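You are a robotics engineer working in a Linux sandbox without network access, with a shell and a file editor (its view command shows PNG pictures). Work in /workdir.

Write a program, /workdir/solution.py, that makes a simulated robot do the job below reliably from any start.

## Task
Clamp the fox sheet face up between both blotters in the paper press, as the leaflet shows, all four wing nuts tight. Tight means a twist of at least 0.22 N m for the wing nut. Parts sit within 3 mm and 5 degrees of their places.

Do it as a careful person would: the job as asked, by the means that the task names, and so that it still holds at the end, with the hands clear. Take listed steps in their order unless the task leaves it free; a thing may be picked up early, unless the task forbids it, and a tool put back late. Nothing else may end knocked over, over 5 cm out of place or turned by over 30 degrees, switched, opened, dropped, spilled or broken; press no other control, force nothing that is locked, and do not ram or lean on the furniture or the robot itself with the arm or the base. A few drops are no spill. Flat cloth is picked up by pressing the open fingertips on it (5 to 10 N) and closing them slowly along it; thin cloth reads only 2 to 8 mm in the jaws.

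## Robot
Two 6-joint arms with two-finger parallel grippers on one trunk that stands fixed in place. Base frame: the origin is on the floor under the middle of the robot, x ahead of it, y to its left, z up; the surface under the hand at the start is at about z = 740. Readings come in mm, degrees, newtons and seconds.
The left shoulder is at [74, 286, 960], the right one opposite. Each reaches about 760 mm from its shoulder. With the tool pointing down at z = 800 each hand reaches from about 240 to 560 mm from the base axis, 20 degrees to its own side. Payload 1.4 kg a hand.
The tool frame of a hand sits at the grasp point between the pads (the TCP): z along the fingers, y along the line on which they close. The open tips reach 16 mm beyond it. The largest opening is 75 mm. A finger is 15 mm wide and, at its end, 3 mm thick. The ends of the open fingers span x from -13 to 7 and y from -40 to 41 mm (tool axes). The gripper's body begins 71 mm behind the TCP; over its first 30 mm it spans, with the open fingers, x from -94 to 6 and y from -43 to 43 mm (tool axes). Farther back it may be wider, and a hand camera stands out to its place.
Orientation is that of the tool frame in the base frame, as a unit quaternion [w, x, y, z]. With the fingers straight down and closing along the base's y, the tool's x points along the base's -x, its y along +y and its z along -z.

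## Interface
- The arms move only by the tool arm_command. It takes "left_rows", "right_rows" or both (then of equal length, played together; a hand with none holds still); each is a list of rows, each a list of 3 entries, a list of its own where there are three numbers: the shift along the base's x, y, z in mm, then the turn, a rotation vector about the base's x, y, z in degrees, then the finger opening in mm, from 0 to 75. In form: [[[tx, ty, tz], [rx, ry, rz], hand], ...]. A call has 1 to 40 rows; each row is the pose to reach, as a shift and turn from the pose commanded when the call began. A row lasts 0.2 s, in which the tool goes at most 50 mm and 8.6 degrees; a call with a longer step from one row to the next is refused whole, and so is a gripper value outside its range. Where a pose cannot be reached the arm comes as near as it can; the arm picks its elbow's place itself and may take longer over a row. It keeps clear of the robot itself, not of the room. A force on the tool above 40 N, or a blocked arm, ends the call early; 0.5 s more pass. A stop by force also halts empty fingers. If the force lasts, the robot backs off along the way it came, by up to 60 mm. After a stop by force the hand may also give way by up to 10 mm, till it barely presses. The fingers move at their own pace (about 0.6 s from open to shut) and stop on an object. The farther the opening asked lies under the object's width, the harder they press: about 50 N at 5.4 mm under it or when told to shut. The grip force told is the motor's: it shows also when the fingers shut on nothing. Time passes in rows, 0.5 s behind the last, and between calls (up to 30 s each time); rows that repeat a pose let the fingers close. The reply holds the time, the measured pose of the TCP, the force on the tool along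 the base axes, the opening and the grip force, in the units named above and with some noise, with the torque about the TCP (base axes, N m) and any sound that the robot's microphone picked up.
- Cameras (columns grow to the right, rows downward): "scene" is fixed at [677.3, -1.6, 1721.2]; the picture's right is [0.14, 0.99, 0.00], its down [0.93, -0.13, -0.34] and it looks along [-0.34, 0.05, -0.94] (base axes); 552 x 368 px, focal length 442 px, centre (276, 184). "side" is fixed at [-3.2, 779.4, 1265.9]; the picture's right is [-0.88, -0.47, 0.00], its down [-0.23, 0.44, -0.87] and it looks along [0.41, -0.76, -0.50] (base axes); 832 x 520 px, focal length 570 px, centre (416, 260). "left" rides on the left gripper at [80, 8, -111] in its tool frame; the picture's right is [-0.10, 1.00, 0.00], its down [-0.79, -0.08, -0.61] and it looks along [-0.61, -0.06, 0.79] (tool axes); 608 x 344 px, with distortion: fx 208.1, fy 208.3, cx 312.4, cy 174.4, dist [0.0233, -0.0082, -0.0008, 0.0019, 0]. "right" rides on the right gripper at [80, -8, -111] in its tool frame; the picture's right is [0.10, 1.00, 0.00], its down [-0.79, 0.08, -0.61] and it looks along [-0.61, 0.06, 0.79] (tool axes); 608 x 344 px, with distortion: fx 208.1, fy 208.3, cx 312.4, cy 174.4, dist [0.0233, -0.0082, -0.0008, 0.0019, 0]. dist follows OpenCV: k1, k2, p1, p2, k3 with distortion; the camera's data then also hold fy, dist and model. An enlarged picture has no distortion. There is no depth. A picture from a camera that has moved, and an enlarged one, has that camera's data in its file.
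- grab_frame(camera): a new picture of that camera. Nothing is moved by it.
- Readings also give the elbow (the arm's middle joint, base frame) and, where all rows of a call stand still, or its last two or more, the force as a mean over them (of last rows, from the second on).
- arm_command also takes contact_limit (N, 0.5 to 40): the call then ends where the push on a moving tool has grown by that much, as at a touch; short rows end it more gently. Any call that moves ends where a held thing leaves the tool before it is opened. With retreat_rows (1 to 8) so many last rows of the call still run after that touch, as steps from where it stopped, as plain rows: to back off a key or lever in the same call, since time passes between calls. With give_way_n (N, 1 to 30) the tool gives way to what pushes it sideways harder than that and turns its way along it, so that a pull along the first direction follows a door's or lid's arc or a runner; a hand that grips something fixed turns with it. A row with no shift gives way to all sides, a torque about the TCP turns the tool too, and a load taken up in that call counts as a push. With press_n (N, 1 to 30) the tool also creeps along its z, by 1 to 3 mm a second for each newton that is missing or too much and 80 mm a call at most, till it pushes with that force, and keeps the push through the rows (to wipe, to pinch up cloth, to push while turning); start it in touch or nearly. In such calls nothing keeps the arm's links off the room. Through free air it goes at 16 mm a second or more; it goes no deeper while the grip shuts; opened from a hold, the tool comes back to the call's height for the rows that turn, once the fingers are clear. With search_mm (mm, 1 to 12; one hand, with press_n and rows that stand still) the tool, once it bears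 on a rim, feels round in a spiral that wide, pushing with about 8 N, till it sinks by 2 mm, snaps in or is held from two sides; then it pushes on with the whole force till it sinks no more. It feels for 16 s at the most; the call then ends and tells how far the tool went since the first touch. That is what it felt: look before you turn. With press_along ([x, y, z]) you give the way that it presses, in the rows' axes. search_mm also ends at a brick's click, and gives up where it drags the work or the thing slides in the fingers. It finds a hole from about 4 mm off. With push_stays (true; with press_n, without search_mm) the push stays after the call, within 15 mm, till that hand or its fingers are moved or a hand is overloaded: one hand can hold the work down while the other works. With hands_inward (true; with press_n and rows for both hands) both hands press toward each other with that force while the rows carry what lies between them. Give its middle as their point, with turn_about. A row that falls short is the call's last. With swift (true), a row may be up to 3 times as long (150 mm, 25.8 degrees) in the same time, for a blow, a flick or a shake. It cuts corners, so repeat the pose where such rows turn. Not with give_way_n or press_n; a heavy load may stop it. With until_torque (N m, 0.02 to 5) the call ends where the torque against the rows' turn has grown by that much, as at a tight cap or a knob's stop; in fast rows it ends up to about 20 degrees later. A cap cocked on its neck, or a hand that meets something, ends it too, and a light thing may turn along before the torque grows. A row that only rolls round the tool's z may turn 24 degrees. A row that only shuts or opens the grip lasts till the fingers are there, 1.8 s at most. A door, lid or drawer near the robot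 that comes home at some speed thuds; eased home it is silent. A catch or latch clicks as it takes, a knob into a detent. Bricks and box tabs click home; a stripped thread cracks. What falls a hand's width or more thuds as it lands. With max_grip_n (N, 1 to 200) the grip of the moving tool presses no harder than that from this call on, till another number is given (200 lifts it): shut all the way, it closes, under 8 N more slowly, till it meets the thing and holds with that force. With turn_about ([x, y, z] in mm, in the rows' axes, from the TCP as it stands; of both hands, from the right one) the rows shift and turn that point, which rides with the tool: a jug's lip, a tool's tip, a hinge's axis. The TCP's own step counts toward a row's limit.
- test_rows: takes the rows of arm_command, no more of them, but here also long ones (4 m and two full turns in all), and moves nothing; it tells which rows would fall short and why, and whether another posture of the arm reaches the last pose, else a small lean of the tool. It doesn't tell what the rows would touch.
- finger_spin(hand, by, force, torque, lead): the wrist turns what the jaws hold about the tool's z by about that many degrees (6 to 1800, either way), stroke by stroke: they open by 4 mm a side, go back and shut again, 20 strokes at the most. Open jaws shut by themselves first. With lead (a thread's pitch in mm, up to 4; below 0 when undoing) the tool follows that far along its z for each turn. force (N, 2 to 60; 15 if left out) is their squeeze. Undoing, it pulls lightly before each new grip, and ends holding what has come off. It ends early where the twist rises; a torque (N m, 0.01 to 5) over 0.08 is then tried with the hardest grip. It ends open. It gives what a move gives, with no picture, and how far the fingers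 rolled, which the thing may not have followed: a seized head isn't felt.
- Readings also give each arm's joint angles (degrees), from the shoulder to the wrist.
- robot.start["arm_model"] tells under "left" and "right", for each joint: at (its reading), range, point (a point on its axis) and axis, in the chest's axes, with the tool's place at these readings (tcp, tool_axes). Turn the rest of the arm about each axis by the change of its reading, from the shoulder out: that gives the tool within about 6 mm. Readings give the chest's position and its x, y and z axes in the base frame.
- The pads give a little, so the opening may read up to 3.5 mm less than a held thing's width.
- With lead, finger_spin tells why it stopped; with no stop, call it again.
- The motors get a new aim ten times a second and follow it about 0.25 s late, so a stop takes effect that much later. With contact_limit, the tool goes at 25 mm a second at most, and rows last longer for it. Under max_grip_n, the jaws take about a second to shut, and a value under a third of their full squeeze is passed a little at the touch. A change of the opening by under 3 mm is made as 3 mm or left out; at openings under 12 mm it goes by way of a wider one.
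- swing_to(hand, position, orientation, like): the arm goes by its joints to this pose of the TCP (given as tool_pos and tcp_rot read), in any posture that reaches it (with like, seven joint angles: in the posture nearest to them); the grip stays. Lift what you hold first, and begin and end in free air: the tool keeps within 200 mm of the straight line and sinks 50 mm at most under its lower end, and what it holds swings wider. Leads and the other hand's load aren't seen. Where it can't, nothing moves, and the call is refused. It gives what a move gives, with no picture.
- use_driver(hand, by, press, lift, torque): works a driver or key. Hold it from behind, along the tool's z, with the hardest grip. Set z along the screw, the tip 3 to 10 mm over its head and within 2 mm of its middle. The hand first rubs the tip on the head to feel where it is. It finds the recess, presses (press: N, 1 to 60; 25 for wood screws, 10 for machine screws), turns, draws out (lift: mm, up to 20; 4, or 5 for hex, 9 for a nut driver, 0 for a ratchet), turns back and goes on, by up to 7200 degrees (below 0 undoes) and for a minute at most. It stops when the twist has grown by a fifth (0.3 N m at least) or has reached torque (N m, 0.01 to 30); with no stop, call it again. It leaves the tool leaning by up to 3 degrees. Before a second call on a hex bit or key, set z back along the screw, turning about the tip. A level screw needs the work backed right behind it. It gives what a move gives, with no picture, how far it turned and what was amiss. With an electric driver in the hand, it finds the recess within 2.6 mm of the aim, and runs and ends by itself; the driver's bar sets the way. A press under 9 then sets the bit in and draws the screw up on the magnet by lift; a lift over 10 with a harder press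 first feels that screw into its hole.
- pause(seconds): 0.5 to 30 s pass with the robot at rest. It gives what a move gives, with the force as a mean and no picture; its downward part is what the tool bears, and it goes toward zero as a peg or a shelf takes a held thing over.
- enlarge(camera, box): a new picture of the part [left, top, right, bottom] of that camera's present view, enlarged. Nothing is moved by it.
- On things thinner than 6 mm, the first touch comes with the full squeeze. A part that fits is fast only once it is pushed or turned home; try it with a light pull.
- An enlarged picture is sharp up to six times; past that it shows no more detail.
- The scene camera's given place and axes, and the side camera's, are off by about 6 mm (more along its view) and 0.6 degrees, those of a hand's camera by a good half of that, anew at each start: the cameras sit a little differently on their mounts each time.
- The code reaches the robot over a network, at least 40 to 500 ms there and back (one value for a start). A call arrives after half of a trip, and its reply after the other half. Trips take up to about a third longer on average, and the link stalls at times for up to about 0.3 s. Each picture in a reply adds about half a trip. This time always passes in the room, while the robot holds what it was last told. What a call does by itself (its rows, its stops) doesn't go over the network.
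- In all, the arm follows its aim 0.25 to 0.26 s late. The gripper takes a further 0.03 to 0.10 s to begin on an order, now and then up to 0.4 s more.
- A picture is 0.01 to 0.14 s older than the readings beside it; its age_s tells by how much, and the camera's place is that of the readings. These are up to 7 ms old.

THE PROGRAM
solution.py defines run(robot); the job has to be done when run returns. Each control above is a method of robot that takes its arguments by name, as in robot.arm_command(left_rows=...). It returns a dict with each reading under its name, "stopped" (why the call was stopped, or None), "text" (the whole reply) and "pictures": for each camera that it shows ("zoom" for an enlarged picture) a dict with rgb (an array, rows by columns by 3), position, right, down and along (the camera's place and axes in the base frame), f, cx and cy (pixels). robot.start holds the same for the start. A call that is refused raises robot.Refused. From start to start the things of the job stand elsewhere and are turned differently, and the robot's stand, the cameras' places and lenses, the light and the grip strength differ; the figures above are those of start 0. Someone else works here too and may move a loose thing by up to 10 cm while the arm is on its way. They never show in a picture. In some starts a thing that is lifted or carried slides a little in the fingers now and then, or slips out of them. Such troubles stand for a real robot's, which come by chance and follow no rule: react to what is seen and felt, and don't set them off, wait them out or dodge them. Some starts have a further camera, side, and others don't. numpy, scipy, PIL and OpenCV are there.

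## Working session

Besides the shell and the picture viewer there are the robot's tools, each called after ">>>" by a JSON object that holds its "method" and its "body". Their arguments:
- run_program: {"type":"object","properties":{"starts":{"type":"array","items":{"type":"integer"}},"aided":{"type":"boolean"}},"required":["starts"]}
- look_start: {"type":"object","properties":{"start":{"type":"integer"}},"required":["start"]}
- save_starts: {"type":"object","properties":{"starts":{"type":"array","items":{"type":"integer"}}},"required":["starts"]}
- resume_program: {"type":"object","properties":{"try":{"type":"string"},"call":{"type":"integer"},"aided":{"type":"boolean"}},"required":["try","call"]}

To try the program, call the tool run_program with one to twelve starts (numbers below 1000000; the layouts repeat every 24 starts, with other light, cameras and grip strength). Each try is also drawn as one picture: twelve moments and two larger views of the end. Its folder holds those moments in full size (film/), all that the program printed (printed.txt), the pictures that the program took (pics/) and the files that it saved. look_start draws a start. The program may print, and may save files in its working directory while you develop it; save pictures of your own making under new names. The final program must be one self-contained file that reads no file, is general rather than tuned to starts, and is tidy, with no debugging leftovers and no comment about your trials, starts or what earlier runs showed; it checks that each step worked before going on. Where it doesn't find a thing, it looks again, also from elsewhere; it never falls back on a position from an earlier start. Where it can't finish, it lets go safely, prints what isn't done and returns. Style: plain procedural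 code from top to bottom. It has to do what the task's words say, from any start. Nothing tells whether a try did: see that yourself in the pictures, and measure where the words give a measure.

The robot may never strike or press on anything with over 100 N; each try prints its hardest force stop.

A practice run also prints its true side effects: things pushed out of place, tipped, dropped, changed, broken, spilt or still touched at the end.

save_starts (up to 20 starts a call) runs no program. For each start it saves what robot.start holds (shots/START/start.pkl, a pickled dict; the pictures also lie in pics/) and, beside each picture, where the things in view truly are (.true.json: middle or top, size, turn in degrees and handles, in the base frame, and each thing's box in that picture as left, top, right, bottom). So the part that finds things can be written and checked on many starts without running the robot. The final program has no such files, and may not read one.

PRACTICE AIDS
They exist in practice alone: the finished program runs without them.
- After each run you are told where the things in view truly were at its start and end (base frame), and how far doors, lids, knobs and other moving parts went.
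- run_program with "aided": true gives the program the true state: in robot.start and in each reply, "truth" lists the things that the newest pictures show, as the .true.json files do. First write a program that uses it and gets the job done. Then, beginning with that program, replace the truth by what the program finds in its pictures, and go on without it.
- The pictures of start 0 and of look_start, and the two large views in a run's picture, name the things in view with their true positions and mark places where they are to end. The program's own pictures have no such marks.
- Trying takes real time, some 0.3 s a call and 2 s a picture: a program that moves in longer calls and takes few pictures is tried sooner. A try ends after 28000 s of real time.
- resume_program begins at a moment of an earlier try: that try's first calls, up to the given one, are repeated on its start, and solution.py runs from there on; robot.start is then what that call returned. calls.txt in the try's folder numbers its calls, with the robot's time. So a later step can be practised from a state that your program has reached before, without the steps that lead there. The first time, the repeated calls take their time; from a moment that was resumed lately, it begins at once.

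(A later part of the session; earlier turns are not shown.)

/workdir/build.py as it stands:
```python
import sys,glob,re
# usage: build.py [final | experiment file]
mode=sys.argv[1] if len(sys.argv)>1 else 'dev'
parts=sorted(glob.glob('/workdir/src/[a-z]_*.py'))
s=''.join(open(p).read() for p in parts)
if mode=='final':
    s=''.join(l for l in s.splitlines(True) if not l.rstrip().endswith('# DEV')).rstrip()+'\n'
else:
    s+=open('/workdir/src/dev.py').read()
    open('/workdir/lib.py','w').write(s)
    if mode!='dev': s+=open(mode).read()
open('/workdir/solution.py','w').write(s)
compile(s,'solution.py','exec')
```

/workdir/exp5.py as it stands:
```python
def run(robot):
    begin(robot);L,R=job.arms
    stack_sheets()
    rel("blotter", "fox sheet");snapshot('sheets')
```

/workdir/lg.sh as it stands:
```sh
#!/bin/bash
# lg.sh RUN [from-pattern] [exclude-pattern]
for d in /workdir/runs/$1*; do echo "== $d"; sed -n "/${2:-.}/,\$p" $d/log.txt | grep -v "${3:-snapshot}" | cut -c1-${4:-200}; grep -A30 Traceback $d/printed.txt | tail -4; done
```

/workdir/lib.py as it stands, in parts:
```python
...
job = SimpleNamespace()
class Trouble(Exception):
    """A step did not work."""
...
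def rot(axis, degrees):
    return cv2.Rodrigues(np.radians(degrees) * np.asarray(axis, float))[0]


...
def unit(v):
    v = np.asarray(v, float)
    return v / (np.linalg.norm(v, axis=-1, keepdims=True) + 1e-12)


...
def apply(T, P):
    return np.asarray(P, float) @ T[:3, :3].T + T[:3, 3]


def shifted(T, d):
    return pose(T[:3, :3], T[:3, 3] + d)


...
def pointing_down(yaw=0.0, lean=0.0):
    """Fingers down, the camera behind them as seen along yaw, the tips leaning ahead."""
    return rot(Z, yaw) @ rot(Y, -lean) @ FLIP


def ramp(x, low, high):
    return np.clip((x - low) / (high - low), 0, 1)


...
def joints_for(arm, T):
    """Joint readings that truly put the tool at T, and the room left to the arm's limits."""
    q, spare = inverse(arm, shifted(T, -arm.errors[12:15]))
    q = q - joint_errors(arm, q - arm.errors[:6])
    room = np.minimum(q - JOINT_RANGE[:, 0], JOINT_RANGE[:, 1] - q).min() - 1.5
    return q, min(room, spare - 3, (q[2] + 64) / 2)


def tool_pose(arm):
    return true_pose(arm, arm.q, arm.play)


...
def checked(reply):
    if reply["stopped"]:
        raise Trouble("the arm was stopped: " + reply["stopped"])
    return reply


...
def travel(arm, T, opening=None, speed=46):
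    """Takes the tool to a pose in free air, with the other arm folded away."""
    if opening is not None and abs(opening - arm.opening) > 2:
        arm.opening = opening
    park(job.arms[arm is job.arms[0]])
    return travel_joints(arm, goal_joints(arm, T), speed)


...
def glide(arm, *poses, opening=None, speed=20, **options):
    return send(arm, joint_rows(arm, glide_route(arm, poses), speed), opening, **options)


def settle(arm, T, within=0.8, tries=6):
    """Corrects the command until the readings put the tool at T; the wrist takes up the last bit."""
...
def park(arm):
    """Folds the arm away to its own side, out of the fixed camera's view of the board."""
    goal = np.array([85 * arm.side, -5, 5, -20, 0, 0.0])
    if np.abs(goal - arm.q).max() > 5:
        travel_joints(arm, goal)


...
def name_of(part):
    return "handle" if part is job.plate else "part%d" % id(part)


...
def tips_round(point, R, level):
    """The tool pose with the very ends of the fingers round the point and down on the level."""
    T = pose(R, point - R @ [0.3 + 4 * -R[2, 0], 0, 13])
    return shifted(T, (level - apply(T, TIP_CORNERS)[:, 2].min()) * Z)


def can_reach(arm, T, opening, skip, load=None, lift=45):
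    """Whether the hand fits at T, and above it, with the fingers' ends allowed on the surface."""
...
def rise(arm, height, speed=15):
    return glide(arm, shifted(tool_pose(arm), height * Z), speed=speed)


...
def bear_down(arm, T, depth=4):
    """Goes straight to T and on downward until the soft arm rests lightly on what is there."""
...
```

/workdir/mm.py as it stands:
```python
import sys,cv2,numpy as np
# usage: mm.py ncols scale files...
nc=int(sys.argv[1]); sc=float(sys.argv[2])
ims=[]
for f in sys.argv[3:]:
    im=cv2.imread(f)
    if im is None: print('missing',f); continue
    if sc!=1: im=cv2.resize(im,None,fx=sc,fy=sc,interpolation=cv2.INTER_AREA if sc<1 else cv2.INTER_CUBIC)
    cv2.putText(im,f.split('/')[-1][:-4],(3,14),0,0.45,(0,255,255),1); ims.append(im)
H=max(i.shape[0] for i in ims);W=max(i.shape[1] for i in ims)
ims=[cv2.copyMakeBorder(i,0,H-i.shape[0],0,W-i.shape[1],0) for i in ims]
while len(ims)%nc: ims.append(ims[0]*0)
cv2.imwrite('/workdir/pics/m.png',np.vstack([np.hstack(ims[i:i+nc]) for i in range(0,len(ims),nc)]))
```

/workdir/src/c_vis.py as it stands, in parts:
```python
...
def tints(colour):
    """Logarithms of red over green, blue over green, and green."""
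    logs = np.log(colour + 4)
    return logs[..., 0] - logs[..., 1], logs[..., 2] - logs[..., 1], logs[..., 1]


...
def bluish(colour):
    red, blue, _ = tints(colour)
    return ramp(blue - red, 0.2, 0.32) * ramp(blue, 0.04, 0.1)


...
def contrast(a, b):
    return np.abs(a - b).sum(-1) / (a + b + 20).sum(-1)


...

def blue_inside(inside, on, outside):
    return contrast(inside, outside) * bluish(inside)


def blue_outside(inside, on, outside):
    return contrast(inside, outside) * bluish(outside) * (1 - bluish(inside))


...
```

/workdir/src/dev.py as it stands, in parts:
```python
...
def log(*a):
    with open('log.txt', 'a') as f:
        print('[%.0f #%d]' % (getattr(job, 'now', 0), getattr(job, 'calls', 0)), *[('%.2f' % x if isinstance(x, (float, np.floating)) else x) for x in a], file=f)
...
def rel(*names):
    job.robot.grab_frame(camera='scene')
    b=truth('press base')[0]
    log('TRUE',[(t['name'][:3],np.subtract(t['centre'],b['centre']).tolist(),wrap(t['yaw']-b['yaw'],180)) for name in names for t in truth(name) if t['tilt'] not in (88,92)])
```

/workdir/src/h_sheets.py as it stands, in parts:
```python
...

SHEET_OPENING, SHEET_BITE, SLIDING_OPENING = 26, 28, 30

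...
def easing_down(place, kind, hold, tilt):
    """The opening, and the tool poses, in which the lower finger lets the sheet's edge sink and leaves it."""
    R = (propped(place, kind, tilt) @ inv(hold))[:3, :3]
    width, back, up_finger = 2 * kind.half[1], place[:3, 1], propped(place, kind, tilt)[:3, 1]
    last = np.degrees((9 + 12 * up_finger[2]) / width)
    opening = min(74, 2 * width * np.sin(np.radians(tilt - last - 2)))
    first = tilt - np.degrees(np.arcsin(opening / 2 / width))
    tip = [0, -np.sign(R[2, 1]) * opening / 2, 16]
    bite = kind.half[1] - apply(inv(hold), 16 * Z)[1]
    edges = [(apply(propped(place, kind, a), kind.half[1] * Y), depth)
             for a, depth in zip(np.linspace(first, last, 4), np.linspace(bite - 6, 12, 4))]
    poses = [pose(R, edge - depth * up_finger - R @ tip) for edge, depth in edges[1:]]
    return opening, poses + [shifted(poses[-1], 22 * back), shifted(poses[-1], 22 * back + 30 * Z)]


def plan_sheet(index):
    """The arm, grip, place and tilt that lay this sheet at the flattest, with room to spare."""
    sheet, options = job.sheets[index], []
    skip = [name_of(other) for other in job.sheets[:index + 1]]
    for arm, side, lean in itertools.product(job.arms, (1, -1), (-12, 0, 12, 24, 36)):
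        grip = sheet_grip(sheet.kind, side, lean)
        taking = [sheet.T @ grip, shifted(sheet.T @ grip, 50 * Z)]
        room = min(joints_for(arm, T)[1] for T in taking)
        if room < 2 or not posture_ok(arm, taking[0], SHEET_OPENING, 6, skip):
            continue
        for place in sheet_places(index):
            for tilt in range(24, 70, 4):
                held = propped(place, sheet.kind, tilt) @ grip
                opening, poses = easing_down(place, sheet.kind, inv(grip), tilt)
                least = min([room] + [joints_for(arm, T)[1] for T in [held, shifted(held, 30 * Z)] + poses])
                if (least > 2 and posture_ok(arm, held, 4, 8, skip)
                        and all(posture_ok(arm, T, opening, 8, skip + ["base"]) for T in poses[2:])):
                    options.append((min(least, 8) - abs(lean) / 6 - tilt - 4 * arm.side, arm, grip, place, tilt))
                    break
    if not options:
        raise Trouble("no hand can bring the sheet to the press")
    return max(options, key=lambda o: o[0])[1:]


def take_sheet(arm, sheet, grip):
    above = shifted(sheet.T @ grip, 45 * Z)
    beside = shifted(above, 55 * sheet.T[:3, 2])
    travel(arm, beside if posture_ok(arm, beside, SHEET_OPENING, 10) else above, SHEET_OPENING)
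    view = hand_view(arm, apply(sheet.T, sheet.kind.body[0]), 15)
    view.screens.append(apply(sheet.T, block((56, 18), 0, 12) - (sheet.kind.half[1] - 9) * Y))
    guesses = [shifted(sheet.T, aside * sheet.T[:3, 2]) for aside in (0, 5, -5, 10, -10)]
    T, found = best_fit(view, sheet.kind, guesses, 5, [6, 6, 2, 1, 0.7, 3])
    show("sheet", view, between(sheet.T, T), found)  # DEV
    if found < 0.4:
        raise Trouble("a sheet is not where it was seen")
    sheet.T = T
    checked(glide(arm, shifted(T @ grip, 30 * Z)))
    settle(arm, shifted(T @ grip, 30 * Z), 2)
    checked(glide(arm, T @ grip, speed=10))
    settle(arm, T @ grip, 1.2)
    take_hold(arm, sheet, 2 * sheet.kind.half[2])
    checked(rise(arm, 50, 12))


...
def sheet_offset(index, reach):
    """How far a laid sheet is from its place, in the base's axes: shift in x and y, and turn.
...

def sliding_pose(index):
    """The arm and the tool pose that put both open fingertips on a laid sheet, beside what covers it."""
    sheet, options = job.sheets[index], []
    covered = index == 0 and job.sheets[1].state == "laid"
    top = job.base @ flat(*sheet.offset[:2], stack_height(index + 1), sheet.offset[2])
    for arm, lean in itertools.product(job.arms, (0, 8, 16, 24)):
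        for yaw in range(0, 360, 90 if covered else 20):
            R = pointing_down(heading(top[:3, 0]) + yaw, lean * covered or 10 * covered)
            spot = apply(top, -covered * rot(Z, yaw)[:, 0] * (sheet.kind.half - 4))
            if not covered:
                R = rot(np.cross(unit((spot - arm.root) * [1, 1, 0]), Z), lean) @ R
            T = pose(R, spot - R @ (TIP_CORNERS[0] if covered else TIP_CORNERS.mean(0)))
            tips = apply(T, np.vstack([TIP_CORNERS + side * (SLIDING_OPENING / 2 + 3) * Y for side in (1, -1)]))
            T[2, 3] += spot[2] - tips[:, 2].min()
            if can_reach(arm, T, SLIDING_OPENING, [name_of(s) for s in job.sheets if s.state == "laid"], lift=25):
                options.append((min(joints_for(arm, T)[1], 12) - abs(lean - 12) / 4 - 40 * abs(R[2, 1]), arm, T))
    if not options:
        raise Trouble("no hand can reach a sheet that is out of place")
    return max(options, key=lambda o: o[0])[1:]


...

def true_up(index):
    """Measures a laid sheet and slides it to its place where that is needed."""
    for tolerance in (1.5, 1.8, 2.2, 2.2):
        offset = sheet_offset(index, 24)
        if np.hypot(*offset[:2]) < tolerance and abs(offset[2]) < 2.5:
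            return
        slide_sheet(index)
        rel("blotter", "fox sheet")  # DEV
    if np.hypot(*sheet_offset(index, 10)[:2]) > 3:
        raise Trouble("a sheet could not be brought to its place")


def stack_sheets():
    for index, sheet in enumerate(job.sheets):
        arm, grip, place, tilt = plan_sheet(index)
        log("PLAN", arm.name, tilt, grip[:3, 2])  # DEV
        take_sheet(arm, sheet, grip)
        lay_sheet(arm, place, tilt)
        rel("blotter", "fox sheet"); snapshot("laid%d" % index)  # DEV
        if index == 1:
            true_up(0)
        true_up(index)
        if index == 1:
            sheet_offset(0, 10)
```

```bash
cd /workdir && ./lg.sh 024 'snapshot cal' 'snapshot\|bear' 170
```

```text
== /workdir/runs/024_start0
[78 #49] PLAN right 60 [-0.21 -0.98  0.  ]
[84 #51] 024_sheet [ 1.79  1.92 -0.13  0.01 -0.17  0.33] 0.91
[89 #54] gap 1.20 2.00
[95 #57] 025_held [ 0.76 -0.75 -0.    0.36  0.17  0.23] 0.93
[98 #60] 026_held [ 0.05 -0.56 -0.   -0.1   0.08 -0.02] 0.92
[100 #61] touch [ 0.99 -0.22  2.22  0.21 -0.   -0.11] [-2.7 -1.7  0.9]
[111 #65] TRUE [('blo', [-1.0, 17.0, -5.0], 1.0)]
[111 #66] 027_laid 0 [-0.45 17.55  0.6 ] 0.83
[111 #66] slide with left [ 0.12 -0.07 -0.99] [-0.81  0.57 -0.14]
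[120 #70] 028_laid 0 [-0.3  17.55  0.51] 0.70
[120 #70] slide [ 0.54  0.07 -0.65 -0.11 -0.12  0.08] [ 2.9 -1.   4.7]
[122 #72] 029_laid 0 [-0.3  17.55  0.51] 0.69
[122 #72] slide [-0.54 -0.82 -1.15  0.03  0.3   0.04] [-2.9  2.1  2.1]
[123 #74] 030_laid 0 [-0.3  17.4   0.51] 0.66
[123 #74] slide [-0.47 -1.8  -1.33  0.58  0.5   0.09] [-2.3  2.9  2.8]
[124 #76] 031_laid 0 [ 1.25 12.4   0.09] 0.59
[124 #76] slide [ 1.24 -7.75 -0.99  0.59  0.01 -0.04] [-4.1  2.3  2.2]
[126 #78] 032_laid 0 [1.4  9.85 0.  ] 0.66
[126 #78] slide [  2.53 -11.86  -0.58   0.58  -0.11  -0.04] [-1.2  2.5  1.7]
[127 #80] 033_laid 0 [-0.05  4.    2.04] 0.82
[127 #80] slide [  3.39 -18.91  -0.53   0.58  -0.6    0.08] [-2.3  2.2  2.1]
[129 #82] 034_laid 0 [-0.2   4.    1.86] 0.84
[129 #82] slide [  5.06 -19.71   0.32   0.74  -0.28  -1.23] [1.7 0.2 5.6]
[130 #84] 035_laid 0 [-0.35  2.7   2.04] 0.92
[130 #84] slide [  5.57 -22.26   0.48   0.87  -0.57  -3.03] [-2.2  2.1  2. ]
[132 #86] 036_laid 0 [-0.35  2.7   1.95] 0.97
[132 #86] slide [  7.05 -23.65   0.79   0.97  -0.49  -4.63] [-0.2  0.2  2.6]
[133 #88] 037_laid 0 [-1.5   1.55  1.35] 0.90
[133 #88] slide [  7.41 -27.72   0.91   0.63  -0.4   -6.71] [-2.1  2.8  1.2]
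[134 #90] 038_laid 0 [-1.5   1.55  1.35] 0.93
[134 #90] slide [  8.66 -27.84   1.36   0.82  -0.34  -7.94] [-2.1  2.3  3.3]
[136 #92] 039_laid 0 [-1.5   1.55  1.35] 0.93
[136 #92] slide [ 10.62 -28.74   1.45   0.87  -0.36  -9.28] [-2.   3.   2.7]
[137 #94] 040_laid 0 [-1.5   1.4   1.44] 0.93
[137 #94] slide [ 12.78 -29.25   2.14   1.    -0.53 -10.66] [-0.9  2.   1.9]
[139 #96] 041_laid 0 [-1.5   1.25  1.53] 0.92
[139 #96] slide [ 14.33 -29.81   2.54   0.94  -0.53 -12.15] [-1.5  2.4  2.7]
[140 #98] 042_laid 0 [-1.5   1.4   1.44] 0.92
[140 #98] slide [ 14.45 -32.07   2.3    0.75  -0.61 -13.64] [0.6 1.8 3.4]
[142 #99]    >> arm_command left hand out of reach, approached as far as the arm can: row 1 (row 1: the arm can't take that pose from this posture; short by 5.0 mm and 1.
[142 #100] 043_laid 0 [-1.5   1.25  1.53] 0.92
[142 #100] slide [ 14.46 -32.17   2.3    0.75  -0.61 -13.64] [0.1 0.3 3.6]
    goal = goal_joints(arm, twisted(here, d * (i + 1) / count))
  File "solution.py", line 377, in goal_joints
    raise Trouble("out of the %s arm's reach" % arm.name)
<run_path>.Trouble: out of the left arm's reach
== /workdir/runs/024_start14
[70 #50] PLAN right 32 [-0.21 -0.98  0.  ]
[76 #52] 025_sheet [-0.71 -3.52 -0.22  0.1  -0.08  0.08] 0.92
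[91 #65] settle gave up [-0.84 -1.97 -0.55 -0.48  0.38  0.1 ]
[92 #66] gap 0.00 2.00
[98 #69] 026_held [0. 0. 0. 0. 0. 0.] 0.00
    ~~~~~~~~~~~~~~^^^^^
  File "solution.py", line 1328, in see_held_sheet
    raise Trouble("the sheet is not in the hand as it was")
<run_path>.Trouble: the sheet is not in the hand as it was
== /workdir/runs/024_start22
[64 #52] PLAN right 24 [-0.21 -0.98  0.  ]
[70 #54] 027_sheet [-0.59 -0.34 -0.4   0.2   0.    1.27] 0.67
[74 #58] gap 0.90 2.00
[81 #61] 028_held [ 0.58 -0.6  -0.   -0.22  0.29  0.54] 0.90
[85 #65] settle gave up [-0.27 -0.21  0.27  0.12  0.11 -0.07]
[85 #66] 029_held [ 2.67 -1.98 -0.   -0.14  0.07 -0.29] 0.96
[87 #67] touch [ 0.19  0.5   3.7   0.14 -0.06 -0.08] [ 0.  -1.   0.6]
[97 #71] TRUE [('blo', [-6.0, -2.0, -5.0], 3.0), ('blo', [51.0, -305.0, 39.0], -73.0)]
[97 #72] 030_laid 0 [-2.3   5.55  2.4 ] 0.93
[97 #72] slide with left [ 0.13 -0.06 -0.99] [-0.87  0.47 -0.14]
[104 #76] 031_laid 0 [-2.45  5.55  2.49] 0.93
[104 #76] slide [-0.15 -0.05 -0.85  0.05 -0.11 -0.01] [ 1.2 -0.5  4.1]
[105 #78] 032_laid 0 [-2.45  5.55  2.49] 0.93
[105 #78] slide [ 0.3  -0.73 -1.17 -0.38  0.09 -2.11] [-1.9  0.4  4.1]
[106 #80] 033_laid 0 [-2.45  5.4   2.49] 0.94
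[106 #80] slide [ 1.41  0.   -1.13 -0.18  0.96 -4.02] [-1.9  0.   2.4]
[107 #82] 034_laid 0 [-0.9   2.1   2.22] 0.88
[107 #82] slide [ 5.37  1.74 -1.22 -0.1   1.4  -5.92] [-1.8 -0.3  2.3]
[108 #84] 035_laid 0 [-0.6   2.1   2.22] 0.92
[108 #84] slide [ 6.11  2.7  -0.83 -0.32  1.43 -7.97] [-1.8 -1.5  3.4]
[108 #86] 036_laid 0 [ 0.1 -0.2  1.8] 0.84
[108 #86] slide [ 8.44  3.77 -1.03 -0.13  1.25 -9.88] [-2.5 -0.5  3.3]
[116 #90] TRUE [('blo', [0.0, 0.0, -5.0], 2.0), ('blo', [51.0, -305.0, 39.0], -73.0)]
[116 #91] 037_laid 0 [ 0.25 -0.2   1.8 ] 0.88
[116 #91] PLAN left 36 [-0.59 -0.81  0.  ]
[121 #93] 038_sheet [ 0.07  4.09  0.09 -0.34  0.06  1.41] 0.64
[127 #98] gap 0.00 0.60
[133 #101] 039_held [ 4.03  3.76 -0.    0.17 -0.36  0.19] 1.00
[136 #105] settle gave up [-2.35 -0.02 -0.66  0.02  0.19 -0.01]
[136 #106] 040_held [-0.5  -0.64 -0.    0.19  0.01 -0.12] 1.00
[138 #107] touch [ 0.6  -0.66  3.22 -0.05 -0.16 -0.13] [1.  0.5 1.2]
[147 #111] TRUE [('blo', [0.0, 0.0, -5.0], 2.0), ('blo', [51.0, -304.0, 39.0], -79.0), ('fox', [1.0, 0.0, -4.0], 0.0)]
[147 #112] 041_laid 0 [ 0.25 -0.35  1.8 ] 0.87
[147 #113] 042_laid 1 [ 0.   -1.45 -0.27] 0.98
[147 #114] 043_laid 0 [ 0.25 -0.35  1.8 ] 0.87
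[147 #114] PLAN right 24 [-0.21 -0.98  0.  ]
[152 #116] 044_sheet [ 0.09 -3.47  0.18  0.1   0.03  0.98] 0.32
    ~~~~~~~~~~^^^^^^^^^^^^^^^^^^
  File "solution.py", line 1310, in take_sheet
    raise Trouble("a sheet is not where it was seen")
<run_path>.Trouble: a sheet is not where it was seen
== /workdir/runs/024_start8
[62 #53] PLAN right 32 [-0.59 -0.81  0.  ]
[65 #55] 028_sheet [-7.   -2.82 -1.66  0.58  0.45 -0.07] 0.90
[71 #61] gap 1.00 2.00
[78 #64] 029_held [ 6.05  0.16 -0.   -1.21 -0.09 -0.42] 0.99
[79 #66] 030_held [ 0.19  0.41 -0.    0.15 -0.01 -0.01] 0.98
[80 #67] touch [-1.34 -1.45 -0.42 -0.6   0.74 -0.15] [-2.2 -1.9  0.2]
[91 #71] TRUE [('blo', [2.0, -5.0, -5.0], 2.0)]
[91 #72] 031_laid 0 [ 1.7  -5.    2.07] 0.93
[91 #72] slide with left [ 0.27 -0.06 -0.96] [-0.91  0.3  -0.27]
[99 #77] 032_laid 0 [ 2.   -4.85  1.98] 1.00
[99 #77] slide [ 0.48 -1.12 -1.09  0.07  0.06 -0.11] [-0.9 -0.6  5. ]
[100 #79] 033_laid 0 [ 2.   -4.85  2.07] 1.00
[100 #79] slide [ 0.4  -1.9  -0.86 -0.31 -0.43 -2.08] [ 1.1 -1.1  6.2]
[101 #81] 034_laid 0 [ 2.   -4.85  2.07] 1.00
[101 #81] slide [ 1.04 -1.27 -1.1  -1.09 -0.83 -4.15] [ 0.5 -1.6  4.3]
[102 #83] 035_laid 0 [ 2.   -4.85  2.07] 1.00
[102 #83] slide [ 1.19 -0.52 -0.95 -1.59 -1.07 -6.35] [ 1.5 -1.9  3.3]
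[103 #85] 036_laid 0 [ 2.15 -4.85  1.98] 0.99
[103 #85] slide [ 1.15  0.81 -1.06 -2.28 -1.03 -8.55] [ 0.2 -2.6  4.9]
[104 #87] 037_laid 0 [3.7  3.35 0.96] 0.46
[104 #87] slide [  2.29   9.34  -1.06  -1.9   -1.28 -10.65] [ 1.6 -1.7  3.3]
[106 #89] 038_laid 0 [3.7  3.9  0.78] 0.99
[106 #89] slide [  2.03   9.58  -1.08  -1.89  -1.87 -10.6 ] [ 1.5 -1.3  5.1]
[106 #91] 039_laid 0 [3.7  3.9  0.78] 0.99
[106 #91] slide [  1.81   9.61  -1.46  -1.93  -2.24 -10.54] [ 2.2 -1.2  5.4]
[108 #93] 040_laid 0 [3.55 3.9  0.78] 0.99
[108 #93] slide [  1.34   8.78  -0.83  -2.14  -2.91 -10.57] [ 3.  -0.8  3.8]
[109 #95] 041_laid 0 [3.4  4.05 0.78] 0.99
[109 #95] slide [  0.74   8.36  -0.55  -1.56  -3.49 -10.25] [3.2 0.4 4.3]
[110 #97] 042_laid 0 [1.95 3.9  0.78] 0.99
[110 #97] slide [ -1.35   7.37  -0.58  -1.    -3.61 -10.07] [3.2 0.  4.5]
[111 #99] 043_laid 0 [1.8  3.75 0.78] 0.97
[111 #99] slide [-1.64  6.91 -0.53 -0.67 -3.66 -9.9 ] [2.4 2.  4.5]
[112 #101] 044_laid 0 [0.65 3.05 0.87] 0.88
[112 #101] slide [-3.32  5.71 -0.45 -0.2  -3.65 -9.74] [2.7 1.1 4.7]
[113 #103] 045_laid 0 [-0.9   2.05  0.87] 0.85
[113 #103] slide [-4.71  4.2  -0.4   0.15 -3.71 -9.67] [2.8 1.  4.7]
[114 #105] 046_laid 0 [-1.05  1.9   0.87] 0.87
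[114 #105] slide [-4.89  3.73 -0.24  0.4  -3.64 -9.65] [1.5 1.  3.7]
[115 #107] 047_laid 0 [-3.75 -1.1   0.96] 0.84
[115 #107] slide [-7.66  1.23 -0.52  0.4  -3.09 -9.69] [0.1 2.2 4.1]
[123 #112] TRUE [('blo', [-6.0, -1.0, -5.0], 1.0)]
[123 #113] 048_laid 0 [-5.3  -1.4   0.87] 0.95
[123 #113] slide with left [ 0.14 -0.03 -0.99] [-0.93  0.33 -0.14]
[131 #118] 049_laid 0 [-5.15 -1.7   0.6 ] 0.98
[131 #118] slide [ 1.46 -0.63 -0.81 -0.06 -0.14 -0.16] [ 1.6 -0.3  7.1]
[132 #120] 050_laid 0 [-5.15 -1.7   0.51] 0.99
[132 #120] slide [ 1.33 -0.63 -0.91  0.03  0.32 -0.2 ] [-4.2  0.8  3.3]
[133 #122] 051_laid 0 [-5.15 -1.7   0.6 ] 0.99
[133 #122] slide [ 2.36 -0.88 -0.78  0.13  0.88 -0.24] [-3.   0.2  3.8]
[134 #124] 052_laid 0 [-1.7   0.45  1.2 ] 0.88
[134 #124] slide [ 7.29 -2.63 -0.01 -0.21  0.96 -0.46] [-3.5  0.5  1.9]
[135 #126] 053_laid 0 [-1.7   0.45  1.2 ] 0.92
[135 #126] slide [ 8.99 -2.91  0.58 -0.21  1.32 -1.21] [-4.1 -0.9  4. ]
[136 #128] 054_laid 0 [0.75 1.15 0.75] 0.97
[136 #128] slide [11.38 -2.99  1.36 -0.21  1.1  -2.05] [-2.9 -0.2  2.4]
[137 #130] 055_laid 0 [0.75 1.15 0.75] 1.00
[137 #130] slide [11.55 -3.37  1.24 -0.32  1.12 -2.08] [-3.9  0.4  3.7]
[138 #132] 056_laid 0 [0.75 1.15 0.75] 1.00
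[138 #132] slide [11.49 -3.34  1.24 -0.32  1.13 -2.11] [-0.5 -0.9  4.8]
[139 #134] 057_laid 0 [0.75 1.15 0.75] 1.00
[139 #134] slide [11.25 -2.97  1.13 -0.23  0.99 -2.  ] [1.5 0.  7.2]
[140 #136] 058_laid 0 [0.9  1.15 0.66] 1.00
[140 #136] slide [11.03 -3.57  0.84 -0.3   1.12 -2.15] [0.7 0.  6.3]
[141 #138] 059_laid 0 [0.9  1.15 0.66] 1.00
[141 #138] slide [10.48 -3.35  0.6  -0.24  0.87 -2.02] [ 1.2 -0.5  5.8]
[142 #140] 060_laid 0 [0.9  1.15 0.66] 1.00
[142 #140] slide [10.17 -3.32  0.71 -0.03  0.71 -2.12] [ 1.7 -0.2  6.4]
[144 #142] 061_laid 0 [0.9  1.15 0.66] 1.00
[144 #142] slide [ 9.63 -2.8   0.49  0.15  0.44 -2.13] [2.6 1.6 6.3]
[144 #144] 062_laid 0 [0.9  1.15 0.66] 0.99
[144 #144] slide [ 9.31 -2.79  0.38  0.25  0.3  -2.12] [1.1 0.8 5.9]
[146 #146] 063_laid 0 [0.9  1.   0.66] 0.99
[146 #146] slide [ 8.9  -3.04  0.39  0.67 -0.01 -2.2 ] [1.5 1.3 6.6]
[147 #148] 064_laid 0 [0.9  1.   0.66] 0.97
[147 #148] slide [ 8.61 -3.21  0.34  1.01 -0.08 -2.19] [1.7 1.8 6.2]
[154 #153] TRUE [('blo', [1.0, 1.0, -5.0], 1.0)]
[154 #154] 065_laid 0 [1.05 1.   0.93] 0.91
[154 #154] PLAN right 24 [-0.59 -0.81  0.  ]
[160 #156] 066_sheet [ 1.47 -2.41  0.02  0.54 -0.07 -0.37] 0.87
[165 #160] gap 0.00 0.60
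[170 #163] 067_held [-2.14  1.55 -0.   -0.88 -0.04  0.25] 1.00
[173 #166] 068_held [-0.23  0.16 -0.    0.16 -0.09  0.12] 1.00
[174 #167] touch [-0.36  0.53  2.14 -0.04 -0.24  0.16] [-1.6 -0.2  0.5]
[184 #171] TRUE [('blo', [-1.0, -4.0, -5.0], 2.0), ('fox', [-3.0, -8.0, -4.0], 1.0)]
[184 #172] 069_laid 0 [-1.25 -4.    2.22] 0.90
[184 #172] slide with left [ 0.14  0.   -0.99] [-0.99 -0.04 -0.14]
[192 #176] 070_laid 0 [-1.1  -4.    2.22] 0.94
[192 #176] slide [ 0.46  0.09 -0.66 -0.03  0.03  0.07] [0.4 0.3 4.3]
[192 #178] 071_laid 0 [-1.1  -4.    2.22] 0.94
[192 #178] slide [ 0.93  1.35 -0.41  0.06 -0.01 -1.92] [-0.6 -0.3  3.1]
[194 #180] 072_laid 0 [-1.1  -4.    2.22] 0.94
[194 #180] slide [ 0.26  2.37 -0.29 -0.98  0.31 -4.38] [-0.5 -1.3  5.1]
[195 #182] 073_laid 0 [-1.1  -4.    2.31] 0.85
[195 #182] slide [ 3.16 10.49  0.06 -1.26  0.44 -6.34] [-1.1  0.2  1.6]
[196 #184] 074_laid 0 [-1.1  -4.    2.31] 0.85
[196 #184] slide [ 4.8  16.34  0.02 -1.08  0.3  -8.17] [-1.  -1.6  4.3]
[197 #186] 075_laid 0 [-1.1  -3.85  2.31] 0.85
[197 #186] slide [  6.13  22.55  -0.14  -1.34   0.41 -10.36] [-1.5 -1.9  3.3]
[198 #188] 076_laid 0 [-0.95 -3.85  2.22] 0.76
[198 #188] slide [  8.19  29.24  -0.11  -1.52   0.84 -12.34] [-2.4 -1.2  1.8]
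[199 #190] 077_laid 0 [-0.95 -3.85  2.22] 0.71
[199 #190] slide [ 10.94  36.73   0.32  -1.23   0.94 -14.29] [-1.  -1.2  3.3]
[200 #192] 078_laid 0 [-0.95 -3.85  2.22] 0.68
[200 #192] slide [ 13.21  42.95   0.31  -1.17   1.02 -16.25] [-2.4 -0.9  4.6]
[201 #194] 079_laid 0 [-1.1  -3.85  2.22] 0.69
[201 #194] slide [ 16.    50.23  -0.01  -1.01   1.44 -18.11] [-2.6 -1.   4.8]
[202 #196] 080_laid 0 [-1.1  -3.85  2.22] 0.71
[202 #196] slide [ 17.97  55.36   0.26  -1.41   1.74 -20.24] [-1.7  0.3  1.2]
[203 #198] 081_laid 0 [-1.1  -3.85  2.31] 0.69
[203 #198] slide [ 21.19  59.22  -0.06  -1.46   2.26 -22.35] [-1.2 -0.6  0.7]
[204 #200] 082_laid 0 [-1.1  -3.85  2.22] 0.71
[204 #200] slide [ 24.18  63.57  -0.11  -1.63   2.32 -24.35] [-0.4 -1.2  1.7]
[205 #202] 083_laid 0 [-1.1  -3.85  2.22] 0.74
[205 #202] slide [ 28.98  69.45  -0.42  -1.69   2.38 -26.59] [-3.2 -0.6  1.6]
[206 #204] 084_laid 0 [-0.95 -3.85  2.22] 0.72
[206 #204] slide [ 33.28  75.15  -0.37  -1.55   2.31 -28.11] [-1.5  0.2  0.9]
[207 #206] 085_laid 0 [-0.95 -3.85  2.22] 0.72
[207 #206] slide [ 36.71  80.49  -0.63  -1.49   2.59 -30.36] [-2.6 -0.8  2.4]
[215 #211] TRUE [('blo', [-1.0, -4.0, -5.0], 2.0), ('fox', [15.0, 29.0, -4.0], -20.0)]
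[215 #212] 086_laid 0 [-0.95 -3.85  2.31] 0.60
[215 #212] slide with left [ 0.14  0.01 -0.99] [-0.99 -0.04 -0.14]
[222 #216] 087_laid 0 [-0.95 -3.85  2.22] 0.59
[222 #216] slide [ 2.21  0.04 -0.86  0.1  -0.19 -0.21] [0.6 0.1 4.6]
[223 #218] 088_laid 0 [-0.95 -3.85  2.31] 0.59
[223 #218] slide [ 1.71  0.29 -1.07 -0.28 -0.01 -2.03] [-0.5  0.3  3.4]
[224 #220] 089_laid 0 [-0.95 -3.85  2.22] 0.59
[224 #220] slide [ 1.24  1.21 -0.65 -1.32  0.31 -4.48] [-0.5 -1.6  3.6]
[225 #222] 090_laid 0 [0.35 0.3  1.95] 0.58
[225 #222] slide [ 2.16  6.62 -0.86 -1.84  0.41 -6.11] [-1.  -1.5  2.8]
[232 #226] TRUE [('blo', [0.0, 0.0, -5.0], 2.0), ('fox', [17.0, 33.0, -4.0], -20.0)]
[232 #227] 091_laid 0 [0.2  0.45 1.95] 0.61
[232 #228] 092_laid 1 [ 3.95  0.   -5.52] 0.03
    offset = sheet_offset(index, 24)
  File "solution.py", line 1380, in sheet_offset
    raise Trouble("a sheet is not on the base")
<run_path>.Trouble: a sheet is not on the base
```

```bash
cd /workdir && ls runs/024_start14 runs/024_start14/film && python3 mm.py 2 1.0 runs/024_start14/dbg/025_sheet.jpg runs/024_start22/dbg/044_sheet.jpg runs/024_start22/dbg/027_sheet.jpg runs/024_start22/dbg/038_sheet.jpg && sed -n 50,70p runs/024_start14/calls.txt | cut -c1-220
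```

```text
runs/024_start14:
calls.txt
dbg
film
film.png
log.txt
moves.pkl
pics
printed.txt
solution.py
state_cal.pkl

runs/024_start14/film:
00_0s.png
01_6s.png
02_22s.png
03_28s.png
04_41s.png
05_47s.png
06_57s.png
07_66s.png
08_76s.png
09_82s.png
10_94s.png
11_98s.png
50 70.6 s enlarge
51 76.4 s arm_command
52 76.6 s enlarge
53 78.4 s arm_command
54 79.4 s arm_command
55 80.4 s arm_command
56 81.3 s arm_command
57 82.3 s arm_command
58 83.2 s arm_command
59 85.2 s arm_command
60 86.1 s arm_command
61 87.0 s arm_command
62 87.9 s arm_command
63 88.9 s arm_command
64 89.8 s arm_command
65 90.7 s arm_command
66 92.0 s arm_command
67 93.9 s arm_command
68 98.0 s arm_command
69 98.2 s enlarge
```

View /workdir/pics/m.png

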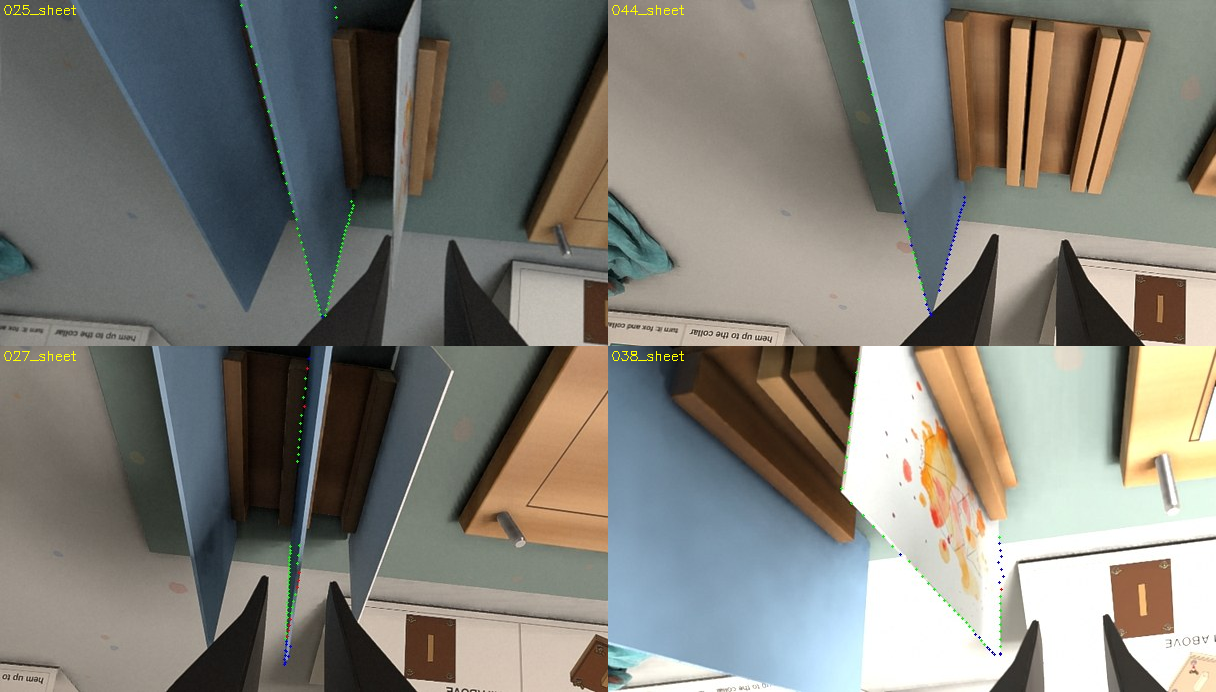

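```bash
cd /workdir && python3 - <<'E'
import re
p='src/c_vis.py';s=open(p).read()
s=s.replace('''def blue_inside(inside, on, outside):
    return contrast(inside, outside) * bluish(inside)


def blue_outside(inside, on, outside):
    return contrast(inside, outside) * bluish(outside) * (1 - bluish(inside))
''','''def bluer(a, b):
    (red, blue, _), (other_red, other_blue, _) = tints(a), tints(b)
    return ramp(blue - red - other_blue + other_red, 0.05, 0.18) * ramp(blue - red, 0, 0.12)


def blue_inside(inside, on, outside):
    return contrast(inside, outside) * np.maximum(bluish(inside), bluer(inside, outside))


def blue_outside(inside, on, outside):
    return contrast(inside, outside) * bluer(outside, inside)
''')
open(p,'w').write(s)
p='src/h_sheets.py';s=open(p).read()
s=s.replace("SHEET_OPENING, SHEET_BITE, SLIDING_OPENING = 26, 28, 30","SHEET_OPENING, SHEET_BITE, SLIDING_OPENING = 26, 28, 14\n# Let go at this tilt, a sheet is neither drawn along by the finger nor pushed away by it.\nNEUTRAL_TILT = 36")
s=s.replace("last = np.degrees((9 + 12 * up_finger[2]) / width)","last = np.degrees((15 + 12 * up_finger[2]) / width)")
s=s.replace('''    """The arm, grip, place and tilt that lay this sheet at the flattest, with room to spare."""''','''    """The arm, grip, place and tilt that lay this sheet best, with room to spare."""''')
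s=s.replace("for tilt in range(24, 70, 4):","for tilt in sorted(range(28, 70, 4), key=lambda tilt: abs(tilt - NEUTRAL_TILT)):")
s=s.replace('''                    options.append((min(least, 8) - abs(lean) / 6 - tilt - 4 * arm.side, arm, grip, place, tilt))
''','''                    rating = min(least, 8) - abs(lean) / 4 - abs(tilt - NEUTRAL_TILT) - 2 * arm.side
                    options.append((rating, arm, grip, place, tilt))
''')
s=s.replace("    above = shifted(sheet.T @ grip, 45 * Z)\n","    above = shifted(sheet.T @ grip, 50 * Z)\n")
s=s.replace('''    checked(glide(arm, shifted(T @ grip, 30 * Z)))
    settle(arm, shifted(T @ grip, 30 * Z), 2)
''','''    checked(glide(arm, shifted(T @ grip, 50 * Z), shifted(T @ grip, 38 * Z)))
    settle(arm, shifted(T @ grip, 38 * Z), 2.5)
''')
a=s.index('def sliding_pose');b=s.index('def stack_sheets')
s=s[:a]+'''def sliding_pose(spot, shift):
    """The arm and the tool pose that put the fingertips on a spot of a laid sheet and can shift it."""
    options = []
    for arm, lean, yaw in itertools.product(job.arms, (0, 8, 16, 24), range(0, 360, 20)):
        R = rot(np.cross(unit((spot - arm.root) * [1, 1, 0]), Z), lean) @ pointing_down(yaw)
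        T = tips_round(spot, R, spot[2])
        room = min(joints_for(arm, T)[1], joints_for(arm, shifted(T, shift + 15 * Z))[1])
        if room > 2 and can_reach(arm, T, SLIDING_OPENING, [name_of(s) for s in job.sheets if s.state == "laid"], lift=25):
            distance = np.linalg.norm((spot - arm.root)[:2])
            options.append((min(room, 15) - lean / 2 - 40 * abs(R[2, 1]) - distance / 20, arm, T))
    if not options:
        raise Trouble("no hand can reach a sheet that is out of place")
    return max(options, key=lambda o: o[0])[1:]


def slide_sheet(index, target=(0, 0), within=1.2):
    """Draws a laid sheet to its place in strokes of the fingertips, watching it with the fixed camera.

    The soft arm catches up with its command as it lifts off, so a stroke moves the sheet by its whole length.
    """
    sheet, axes = job.sheets[index], job.base[:3, :2]
    arm, T = sliding_pose(apply(sheet.T, 0 * Z) + sheet.kind.half[2] * Z, axes @ (target - sheet.offset[:2]))
    log("slide with", arm.name, T[:3, 2], T[:3, 0])  # DEV
    travel(arm, shifted(T, 18 * Z), SLIDING_OPENING)
    bear_down(arm, T, 2)
    T[2, 3] = tool_pose(arm)[2, 3]
    checked(rise(arm, 9, 3))
    offset, bias = sheet_offset(index, 8)[:2], np.zeros(2)
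    for _ in range(8):
        if np.linalg.norm(offset - target) < within:
            break
        stroke = axes @ (target - offset - bias)
        down = shifted(T, (tool_pose(arm)[:3, 3] - T[:3, 3]) * [1, 1, 0] - DEPTH * Z)
        checked(glide(arm, down, shifted(down, stroke), shifted(down, stroke + (DEPTH + 9) * Z), speed=3))
        sheet.offset = sheet.offset + np.r_[target - offset, 0] / 2
        before, offset = offset, sheet_offset(index, 6 + int(np.linalg.norm(stroke) / 2))[:2]
        log("stroke", target - before, bias, "miss", offset - target, sheet.offset[2])  # DEV
        bias = np.clip(bias + 0.5 * (offset - target), -3, 3)
    checked(rise(arm, 15))
    park(arm)


def true_up(index):
    """Measures a laid sheet and slides it to its place where that is needed."""
    for tolerance in (1.5, 1.8, 2.2):
        if np.hypot(*sheet_offset(index, 24)[:2]) < tolerance:
            return
        slide_sheet(index)
        rel("blotter", "fox sheet")  # DEV
    if np.hypot(*sheet_offset(index, 10)[:2]) > 3:
        raise Trouble("a sheet could not be brought to its place")


DEPTH = 4


'''+s[b:]
s=s.replace('''        if index == 1:
            true_up(0)
        true_up(index)
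''','''        true_up(index)
''')
open(p,'w').write(s)
E
python3 build.py exp5.py
```

```text
(no output)
```

>>> {"method": "run_program", "body": {"starts": [0,8,22,14], "aided": true}}

```text
start 0: the program crashed; ended at 584 s after 256 calls; force stops 0; side effects: none; picture: runs/025_start0/film.png
truly, at the start (base frame, mm): press base middle [503.0, 34.0, 776.0], turned -87.0 degrees; blotter middle [483.0, -158.0, 815.0], turned 90.0 degrees; fox sheet middle [483.0, -111.0, 805.0], turned -90.0 degrees; blotter middle [483.0, -208.0, 815.0], turned 90.0 degrees; press plate middle [469.0, 273.0, 767.0], turned -3.0 degrees; spacer washer middle [349.0, 74.0, 752.0], turned 48.0 degrees; spacer washer middle [344.0, 22.0, 752.0], turned -143.0 degrees; spacer washer middle [281.0, 168.0, 752.0], turned 123.0 degrees; spacer washer middle [295.0, 432.0, 752.0], turned 133.0 degrees; wing nut middle [342.0, -73.0, 756.0], turned 87.0 degrees; wing nut middle [326.0, -122.0, 758.0], turned 175.0 degrees; wing nut middle [326.0, -184.0, 758.0], turned -170.0 degrees; wing nut middle [326.0, -246.0, 758.0], turned -155.0 degrees; press drawing board middle [438.0, 100.0, 744.0], turned -90.0 degrees; sheet holder middle [483.0, -160.0, 762.0], turned -90.0 degrees
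truly, at the end (base frame, mm): press base middle [503.0, 34.0, 776.0], turned -87.0 degrees; blotter middle [503.0, 36.0, 771.0], turned -87.0 degrees; fox sheet middle [503.0, 33.0, 772.0], turned -87.0 degrees; blotter middle [495.0, 33.0, 774.0], turned -87.0 degrees; press plate middle [469.0, 273.0, 767.0], turned -3.0 degrees; spacer washer middle [349.0, 74.0, 752.0], turned 48.0 degrees; spacer washer middle [344.0, 22.0, 752.0], turned -143.0 degrees; spacer washer middle [281.0, 168.0, 752.0], turned 123.0 degrees; spacer washer middle [295.0, 432.0, 752.0], turned 133.0 degrees; wing nut middle [342.0, -75.0, 756.0], turned 87.0 degrees; wing nut middle [326.0, -122.0, 758.0], turned 175.0 degrees; wing nut middle [326.0, -184.0, 758.0], turned -170.0 degrees; wing nut middle [326.0, -246.0, 758.0], turned -155.0 degrees; folded shirt middle [403.0, -645.0, 771.0], turned -89.0 degrees; folded shirt middle [413.0, -641.0, 750.0], turned -91.0 degrees
Traceback (most recent call last):
  File "solution.py", line 1541, in run
    stack_sheets()
    ~~~~~~~~~~~~^^
  File "solution.py", line 1456, in stack_sheets
    true_up(index)
    ~~~~~~~^^^^^^^
  File "solution.py", line 1443, in true_up
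    raise Trouble("a sheet could not be brought to its place")
<run_path>.Trouble: a sheet could not be brought to its place

start 8: the program ran to its end; ended at 394 s after 220 calls; force stops 0; side effects: none; picture: runs/025_start8/film.png
truly, at the start (base frame, mm): press base middle [558.0, 200.0, 776.0], turned -90.0 degrees; blotter middle [583.0, -58.0, 815.0], turned 90.0 degrees; fox sheet middle [583.0, -11.0, 805.0], turned -90.0 degrees; blotter middle [583.0, -108.0, 815.0], turned 90.0 degrees; press plate middle [573.0, 455.0, 767.0], turned -90.0 degrees; spacer washer middle [413.0, 586.0, 752.0], turned -165.0 degrees; spacer washer middle [395.0, 281.0, 752.0], turned 165.0 degrees; spacer washer middle [489.0, 329.0, 752.0], turned 115.0 degrees; spacer washer middle [382.0, 441.0, 752.0], turned 9.0 degrees; wing nut middle [405.0, 55.0, 756.0], turned 138.0 degrees; wing nut middle [412.0, -34.0, 756.0], turned 92.0 degrees; wing nut middle [426.0, -84.0, 758.0], turned -170.0 degrees; wing nut middle [426.0, -146.0, 758.0], turned -155.0 degrees; folded shirt middle [503.0, -544.0, 771.0], turned -89.0 degrees; folded shirt middle [513.0, -540.0, 750.0], turned -91.0 degrees; press drawing board middle [538.0, 200.0, 744.0], turned -90.0 degrees
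truly, at the end (base frame, mm): press base middle [558.0, 200.0, 776.0], turned -90.0 degrees; blotter middle [558.0, 200.0, 771.0], turned -89.0 degrees; fox sheet middle [556.0, 201.0, 772.0], turned -91.0 degrees; blotter middle [558.0, 199.0, 774.0], turned -89.0 degrees; press plate middle [573.0, 455.0, 767.0], turned -90.0 degrees; spacer washer middle [413.0, 586.0, 752.0], turned -165.0 degrees; spacer washer middle [395.0, 281.0, 752.0], turned 165.0 degrees; spacer washer middle [489.0, 329.0, 752.0], turned 115.0 degrees; spacer washer middle [382.0, 441.0, 752.0], turned 9.0 degrees; wing nut middle [407.0, 54.0, 756.0], turned 138.0 degrees; wing nut middle [412.0, -36.0, 756.0], turned 92.0 degrees; wing nut middle [426.0, -84.0, 758.0], turned -170.0 degrees; wing nut middle [426.0, -146.0, 758.0], turned -155.0 degrees

start 22: the program ran to its end; ended at 368 s after 207 calls; force stops 0; side effects: none; picture: runs/025_start22/film.png
truly, at the start (base frame, mm): press base middle [433.0, 144.0, 776.0], turned 179.0 degrees; blotter middle [483.0, -108.0, 815.0], turned 90.0 degrees; fox sheet middle [483.0, -61.0, 805.0], turned -90.0 degrees; blotter middle [483.0, -158.0, 815.0], turned 90.0 degrees; press plate middle [498.0, 431.0, 767.0], turned -170.0 degrees; spacer washer middle [325.0, 481.0, 752.0], turned -121.0 degrees; spacer washer middle [351.0, 336.0, 752.0], turned 56.0 degrees; spacer washer middle [300.0, 223.0, 752.0], turned -87.0 degrees; spacer washer middle [274.0, 388.0, 750.0], turned 90.0 degrees; wing nut middle [334.0, -38.0, 756.0], turned -6.0 degrees; wing nut middle [326.0, -72.0, 758.0], turned 175.0 degrees; wing nut middle [326.0, -134.0, 758.0], turned -170.0 degrees; wing nut middle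 [326.0, -180.0, 756.0], turned -162.0 degrees; press drawing board middle [438.0, 150.0, 744.0], turned -90.0 degrees; folded shirt middle [403.0, -595.0, 771.0], turned -89.0 degrees; folded shirt middle [413.0, -590.0, 750.0], turned -91.0 degrees
truly, at the end (base frame, mm): press base middle [433.0, 144.0, 776.0], turned 179.0 degrees; blotter middle [431.0, 143.0, 771.0], turned -180.0 degrees; fox sheet middle [433.0, 144.0, 772.0], turned 179.0 degrees; blotter middle [434.0, 143.0, 774.0], turned 179.0 degrees; press plate middle [498.0, 431.0, 767.0], turned -170.0 degrees; spacer washer middle [325.0, 481.0, 752.0], turned -121.0 degrees; spacer washer middle [351.0, 336.0, 752.0], turned 56.0 degrees; spacer washer middle [300.0, 223.0, 752.0], turned -87.0 degrees; spacer washer middle [274.0, 388.0, 750.0], turned 90.0 degrees; wing nut middle [337.0, -39.0, 756.0], turned -6.0 degrees; wing nut middle [326.0, -72.0, 758.0], turned 175.0 degrees; wing nut middle [326.0, -134.0, 758.0], turned -170.0 degrees; wing nut middle [328.0, -179.0, 756.0], turned -163.0 degrees; folded shirt middle [403.0, -595.0, 771.0], turned -89.0 degrees; folded shirt middle [413.0, -590.0, 750.0], turned -91.0 degrees

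start 14: the program crashed; ended at 347 s after 191 calls; force stops 0; side effects: none; picture: runs/025_start14/film.png
truly, at the start (base frame, mm): press base middle [508.0, 0.0, 776.0], turned -90.0 degrees; blotter middle [533.0, -258.0, 815.0], turned 90.0 degrees; fox sheet middle [533.0, -211.0, 805.0], turned -90.0 degrees; blotter middle [533.0, -308.0, 815.0], turned 90.0 degrees; press plate middle [549.0, 335.0, 767.0], turned -2.0 degrees; spacer washer middle [329.0, 111.0, 752.0], turned -10.0 degrees; spacer washer middle [392.0, 127.0, 752.0], turned -15.0 degrees; spacer washer middle [446.0, 125.0, 752.0], turned 70.0 degrees; spacer washer middle [371.0, 316.0, 752.0], turned -23.0 degrees; wing nut middle [376.0, -160.0, 758.0], turned 160.0 degrees; wing nut middle [354.0, -243.0, 756.0], turned 154.0 degrees; wing nut middle [376.0, -284.0, 758.0], turned -170.0 degrees; wing nut middle [376.0, -346.0, 758.0], turned -155.0 degrees; sheet holder middle [533.0, -260.0, 762.0], turned -90.0 degrees; press drawing board middle [488.0, 0.0, 744.0], turned -90.0 degrees
truly, at the end (base frame, mm): press base middle [508.0, 0.0, 776.0], turned -90.0 degrees; blotter middle [509.0, -1.0, 771.0], turned -92.0 degrees; fox sheet middle [508.0, 1.0, 772.0], turned -92.0 degrees; blotter middle [509.0, 4.0, 774.0], turned -92.0 degrees; press plate middle [549.0, 335.0, 767.0], turned -2.0 degrees; spacer washer middle [329.0, 111.0, 752.0], turned -10.0 degrees; spacer washer middle [392.0, 127.0, 752.0], turned -15.0 degrees; spacer washer middle [446.0, 125.0, 752.0], turned 70.0 degrees; spacer washer middle [371.0, 316.0, 752.0], turned -23.0 degrees; wing nut middle [376.0, -160.0, 758.0], turned 160.0 degrees; wing nut middle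 [356.0, -244.0, 756.0], turned 154.0 degrees; wing nut middle [376.0, -284.0, 758.0], turned -170.0 degrees; wing nut middle [376.0, -346.0, 758.0], turned -155.0 degrees
Traceback (most recent call last):
  File "solution.py", line 1541, in run
    stack_sheets()
    ~~~~~~~~~~~~^^
  File "solution.py", line 1456, in stack_sheets
    true_up(index)
    ~~~~~~~^^^^^^^
  File "solution.py", line 1443, in true_up
    raise Trouble("a sheet could not be brought to its place")
<run_path>.Trouble: a sheet could not be brought to its place
```

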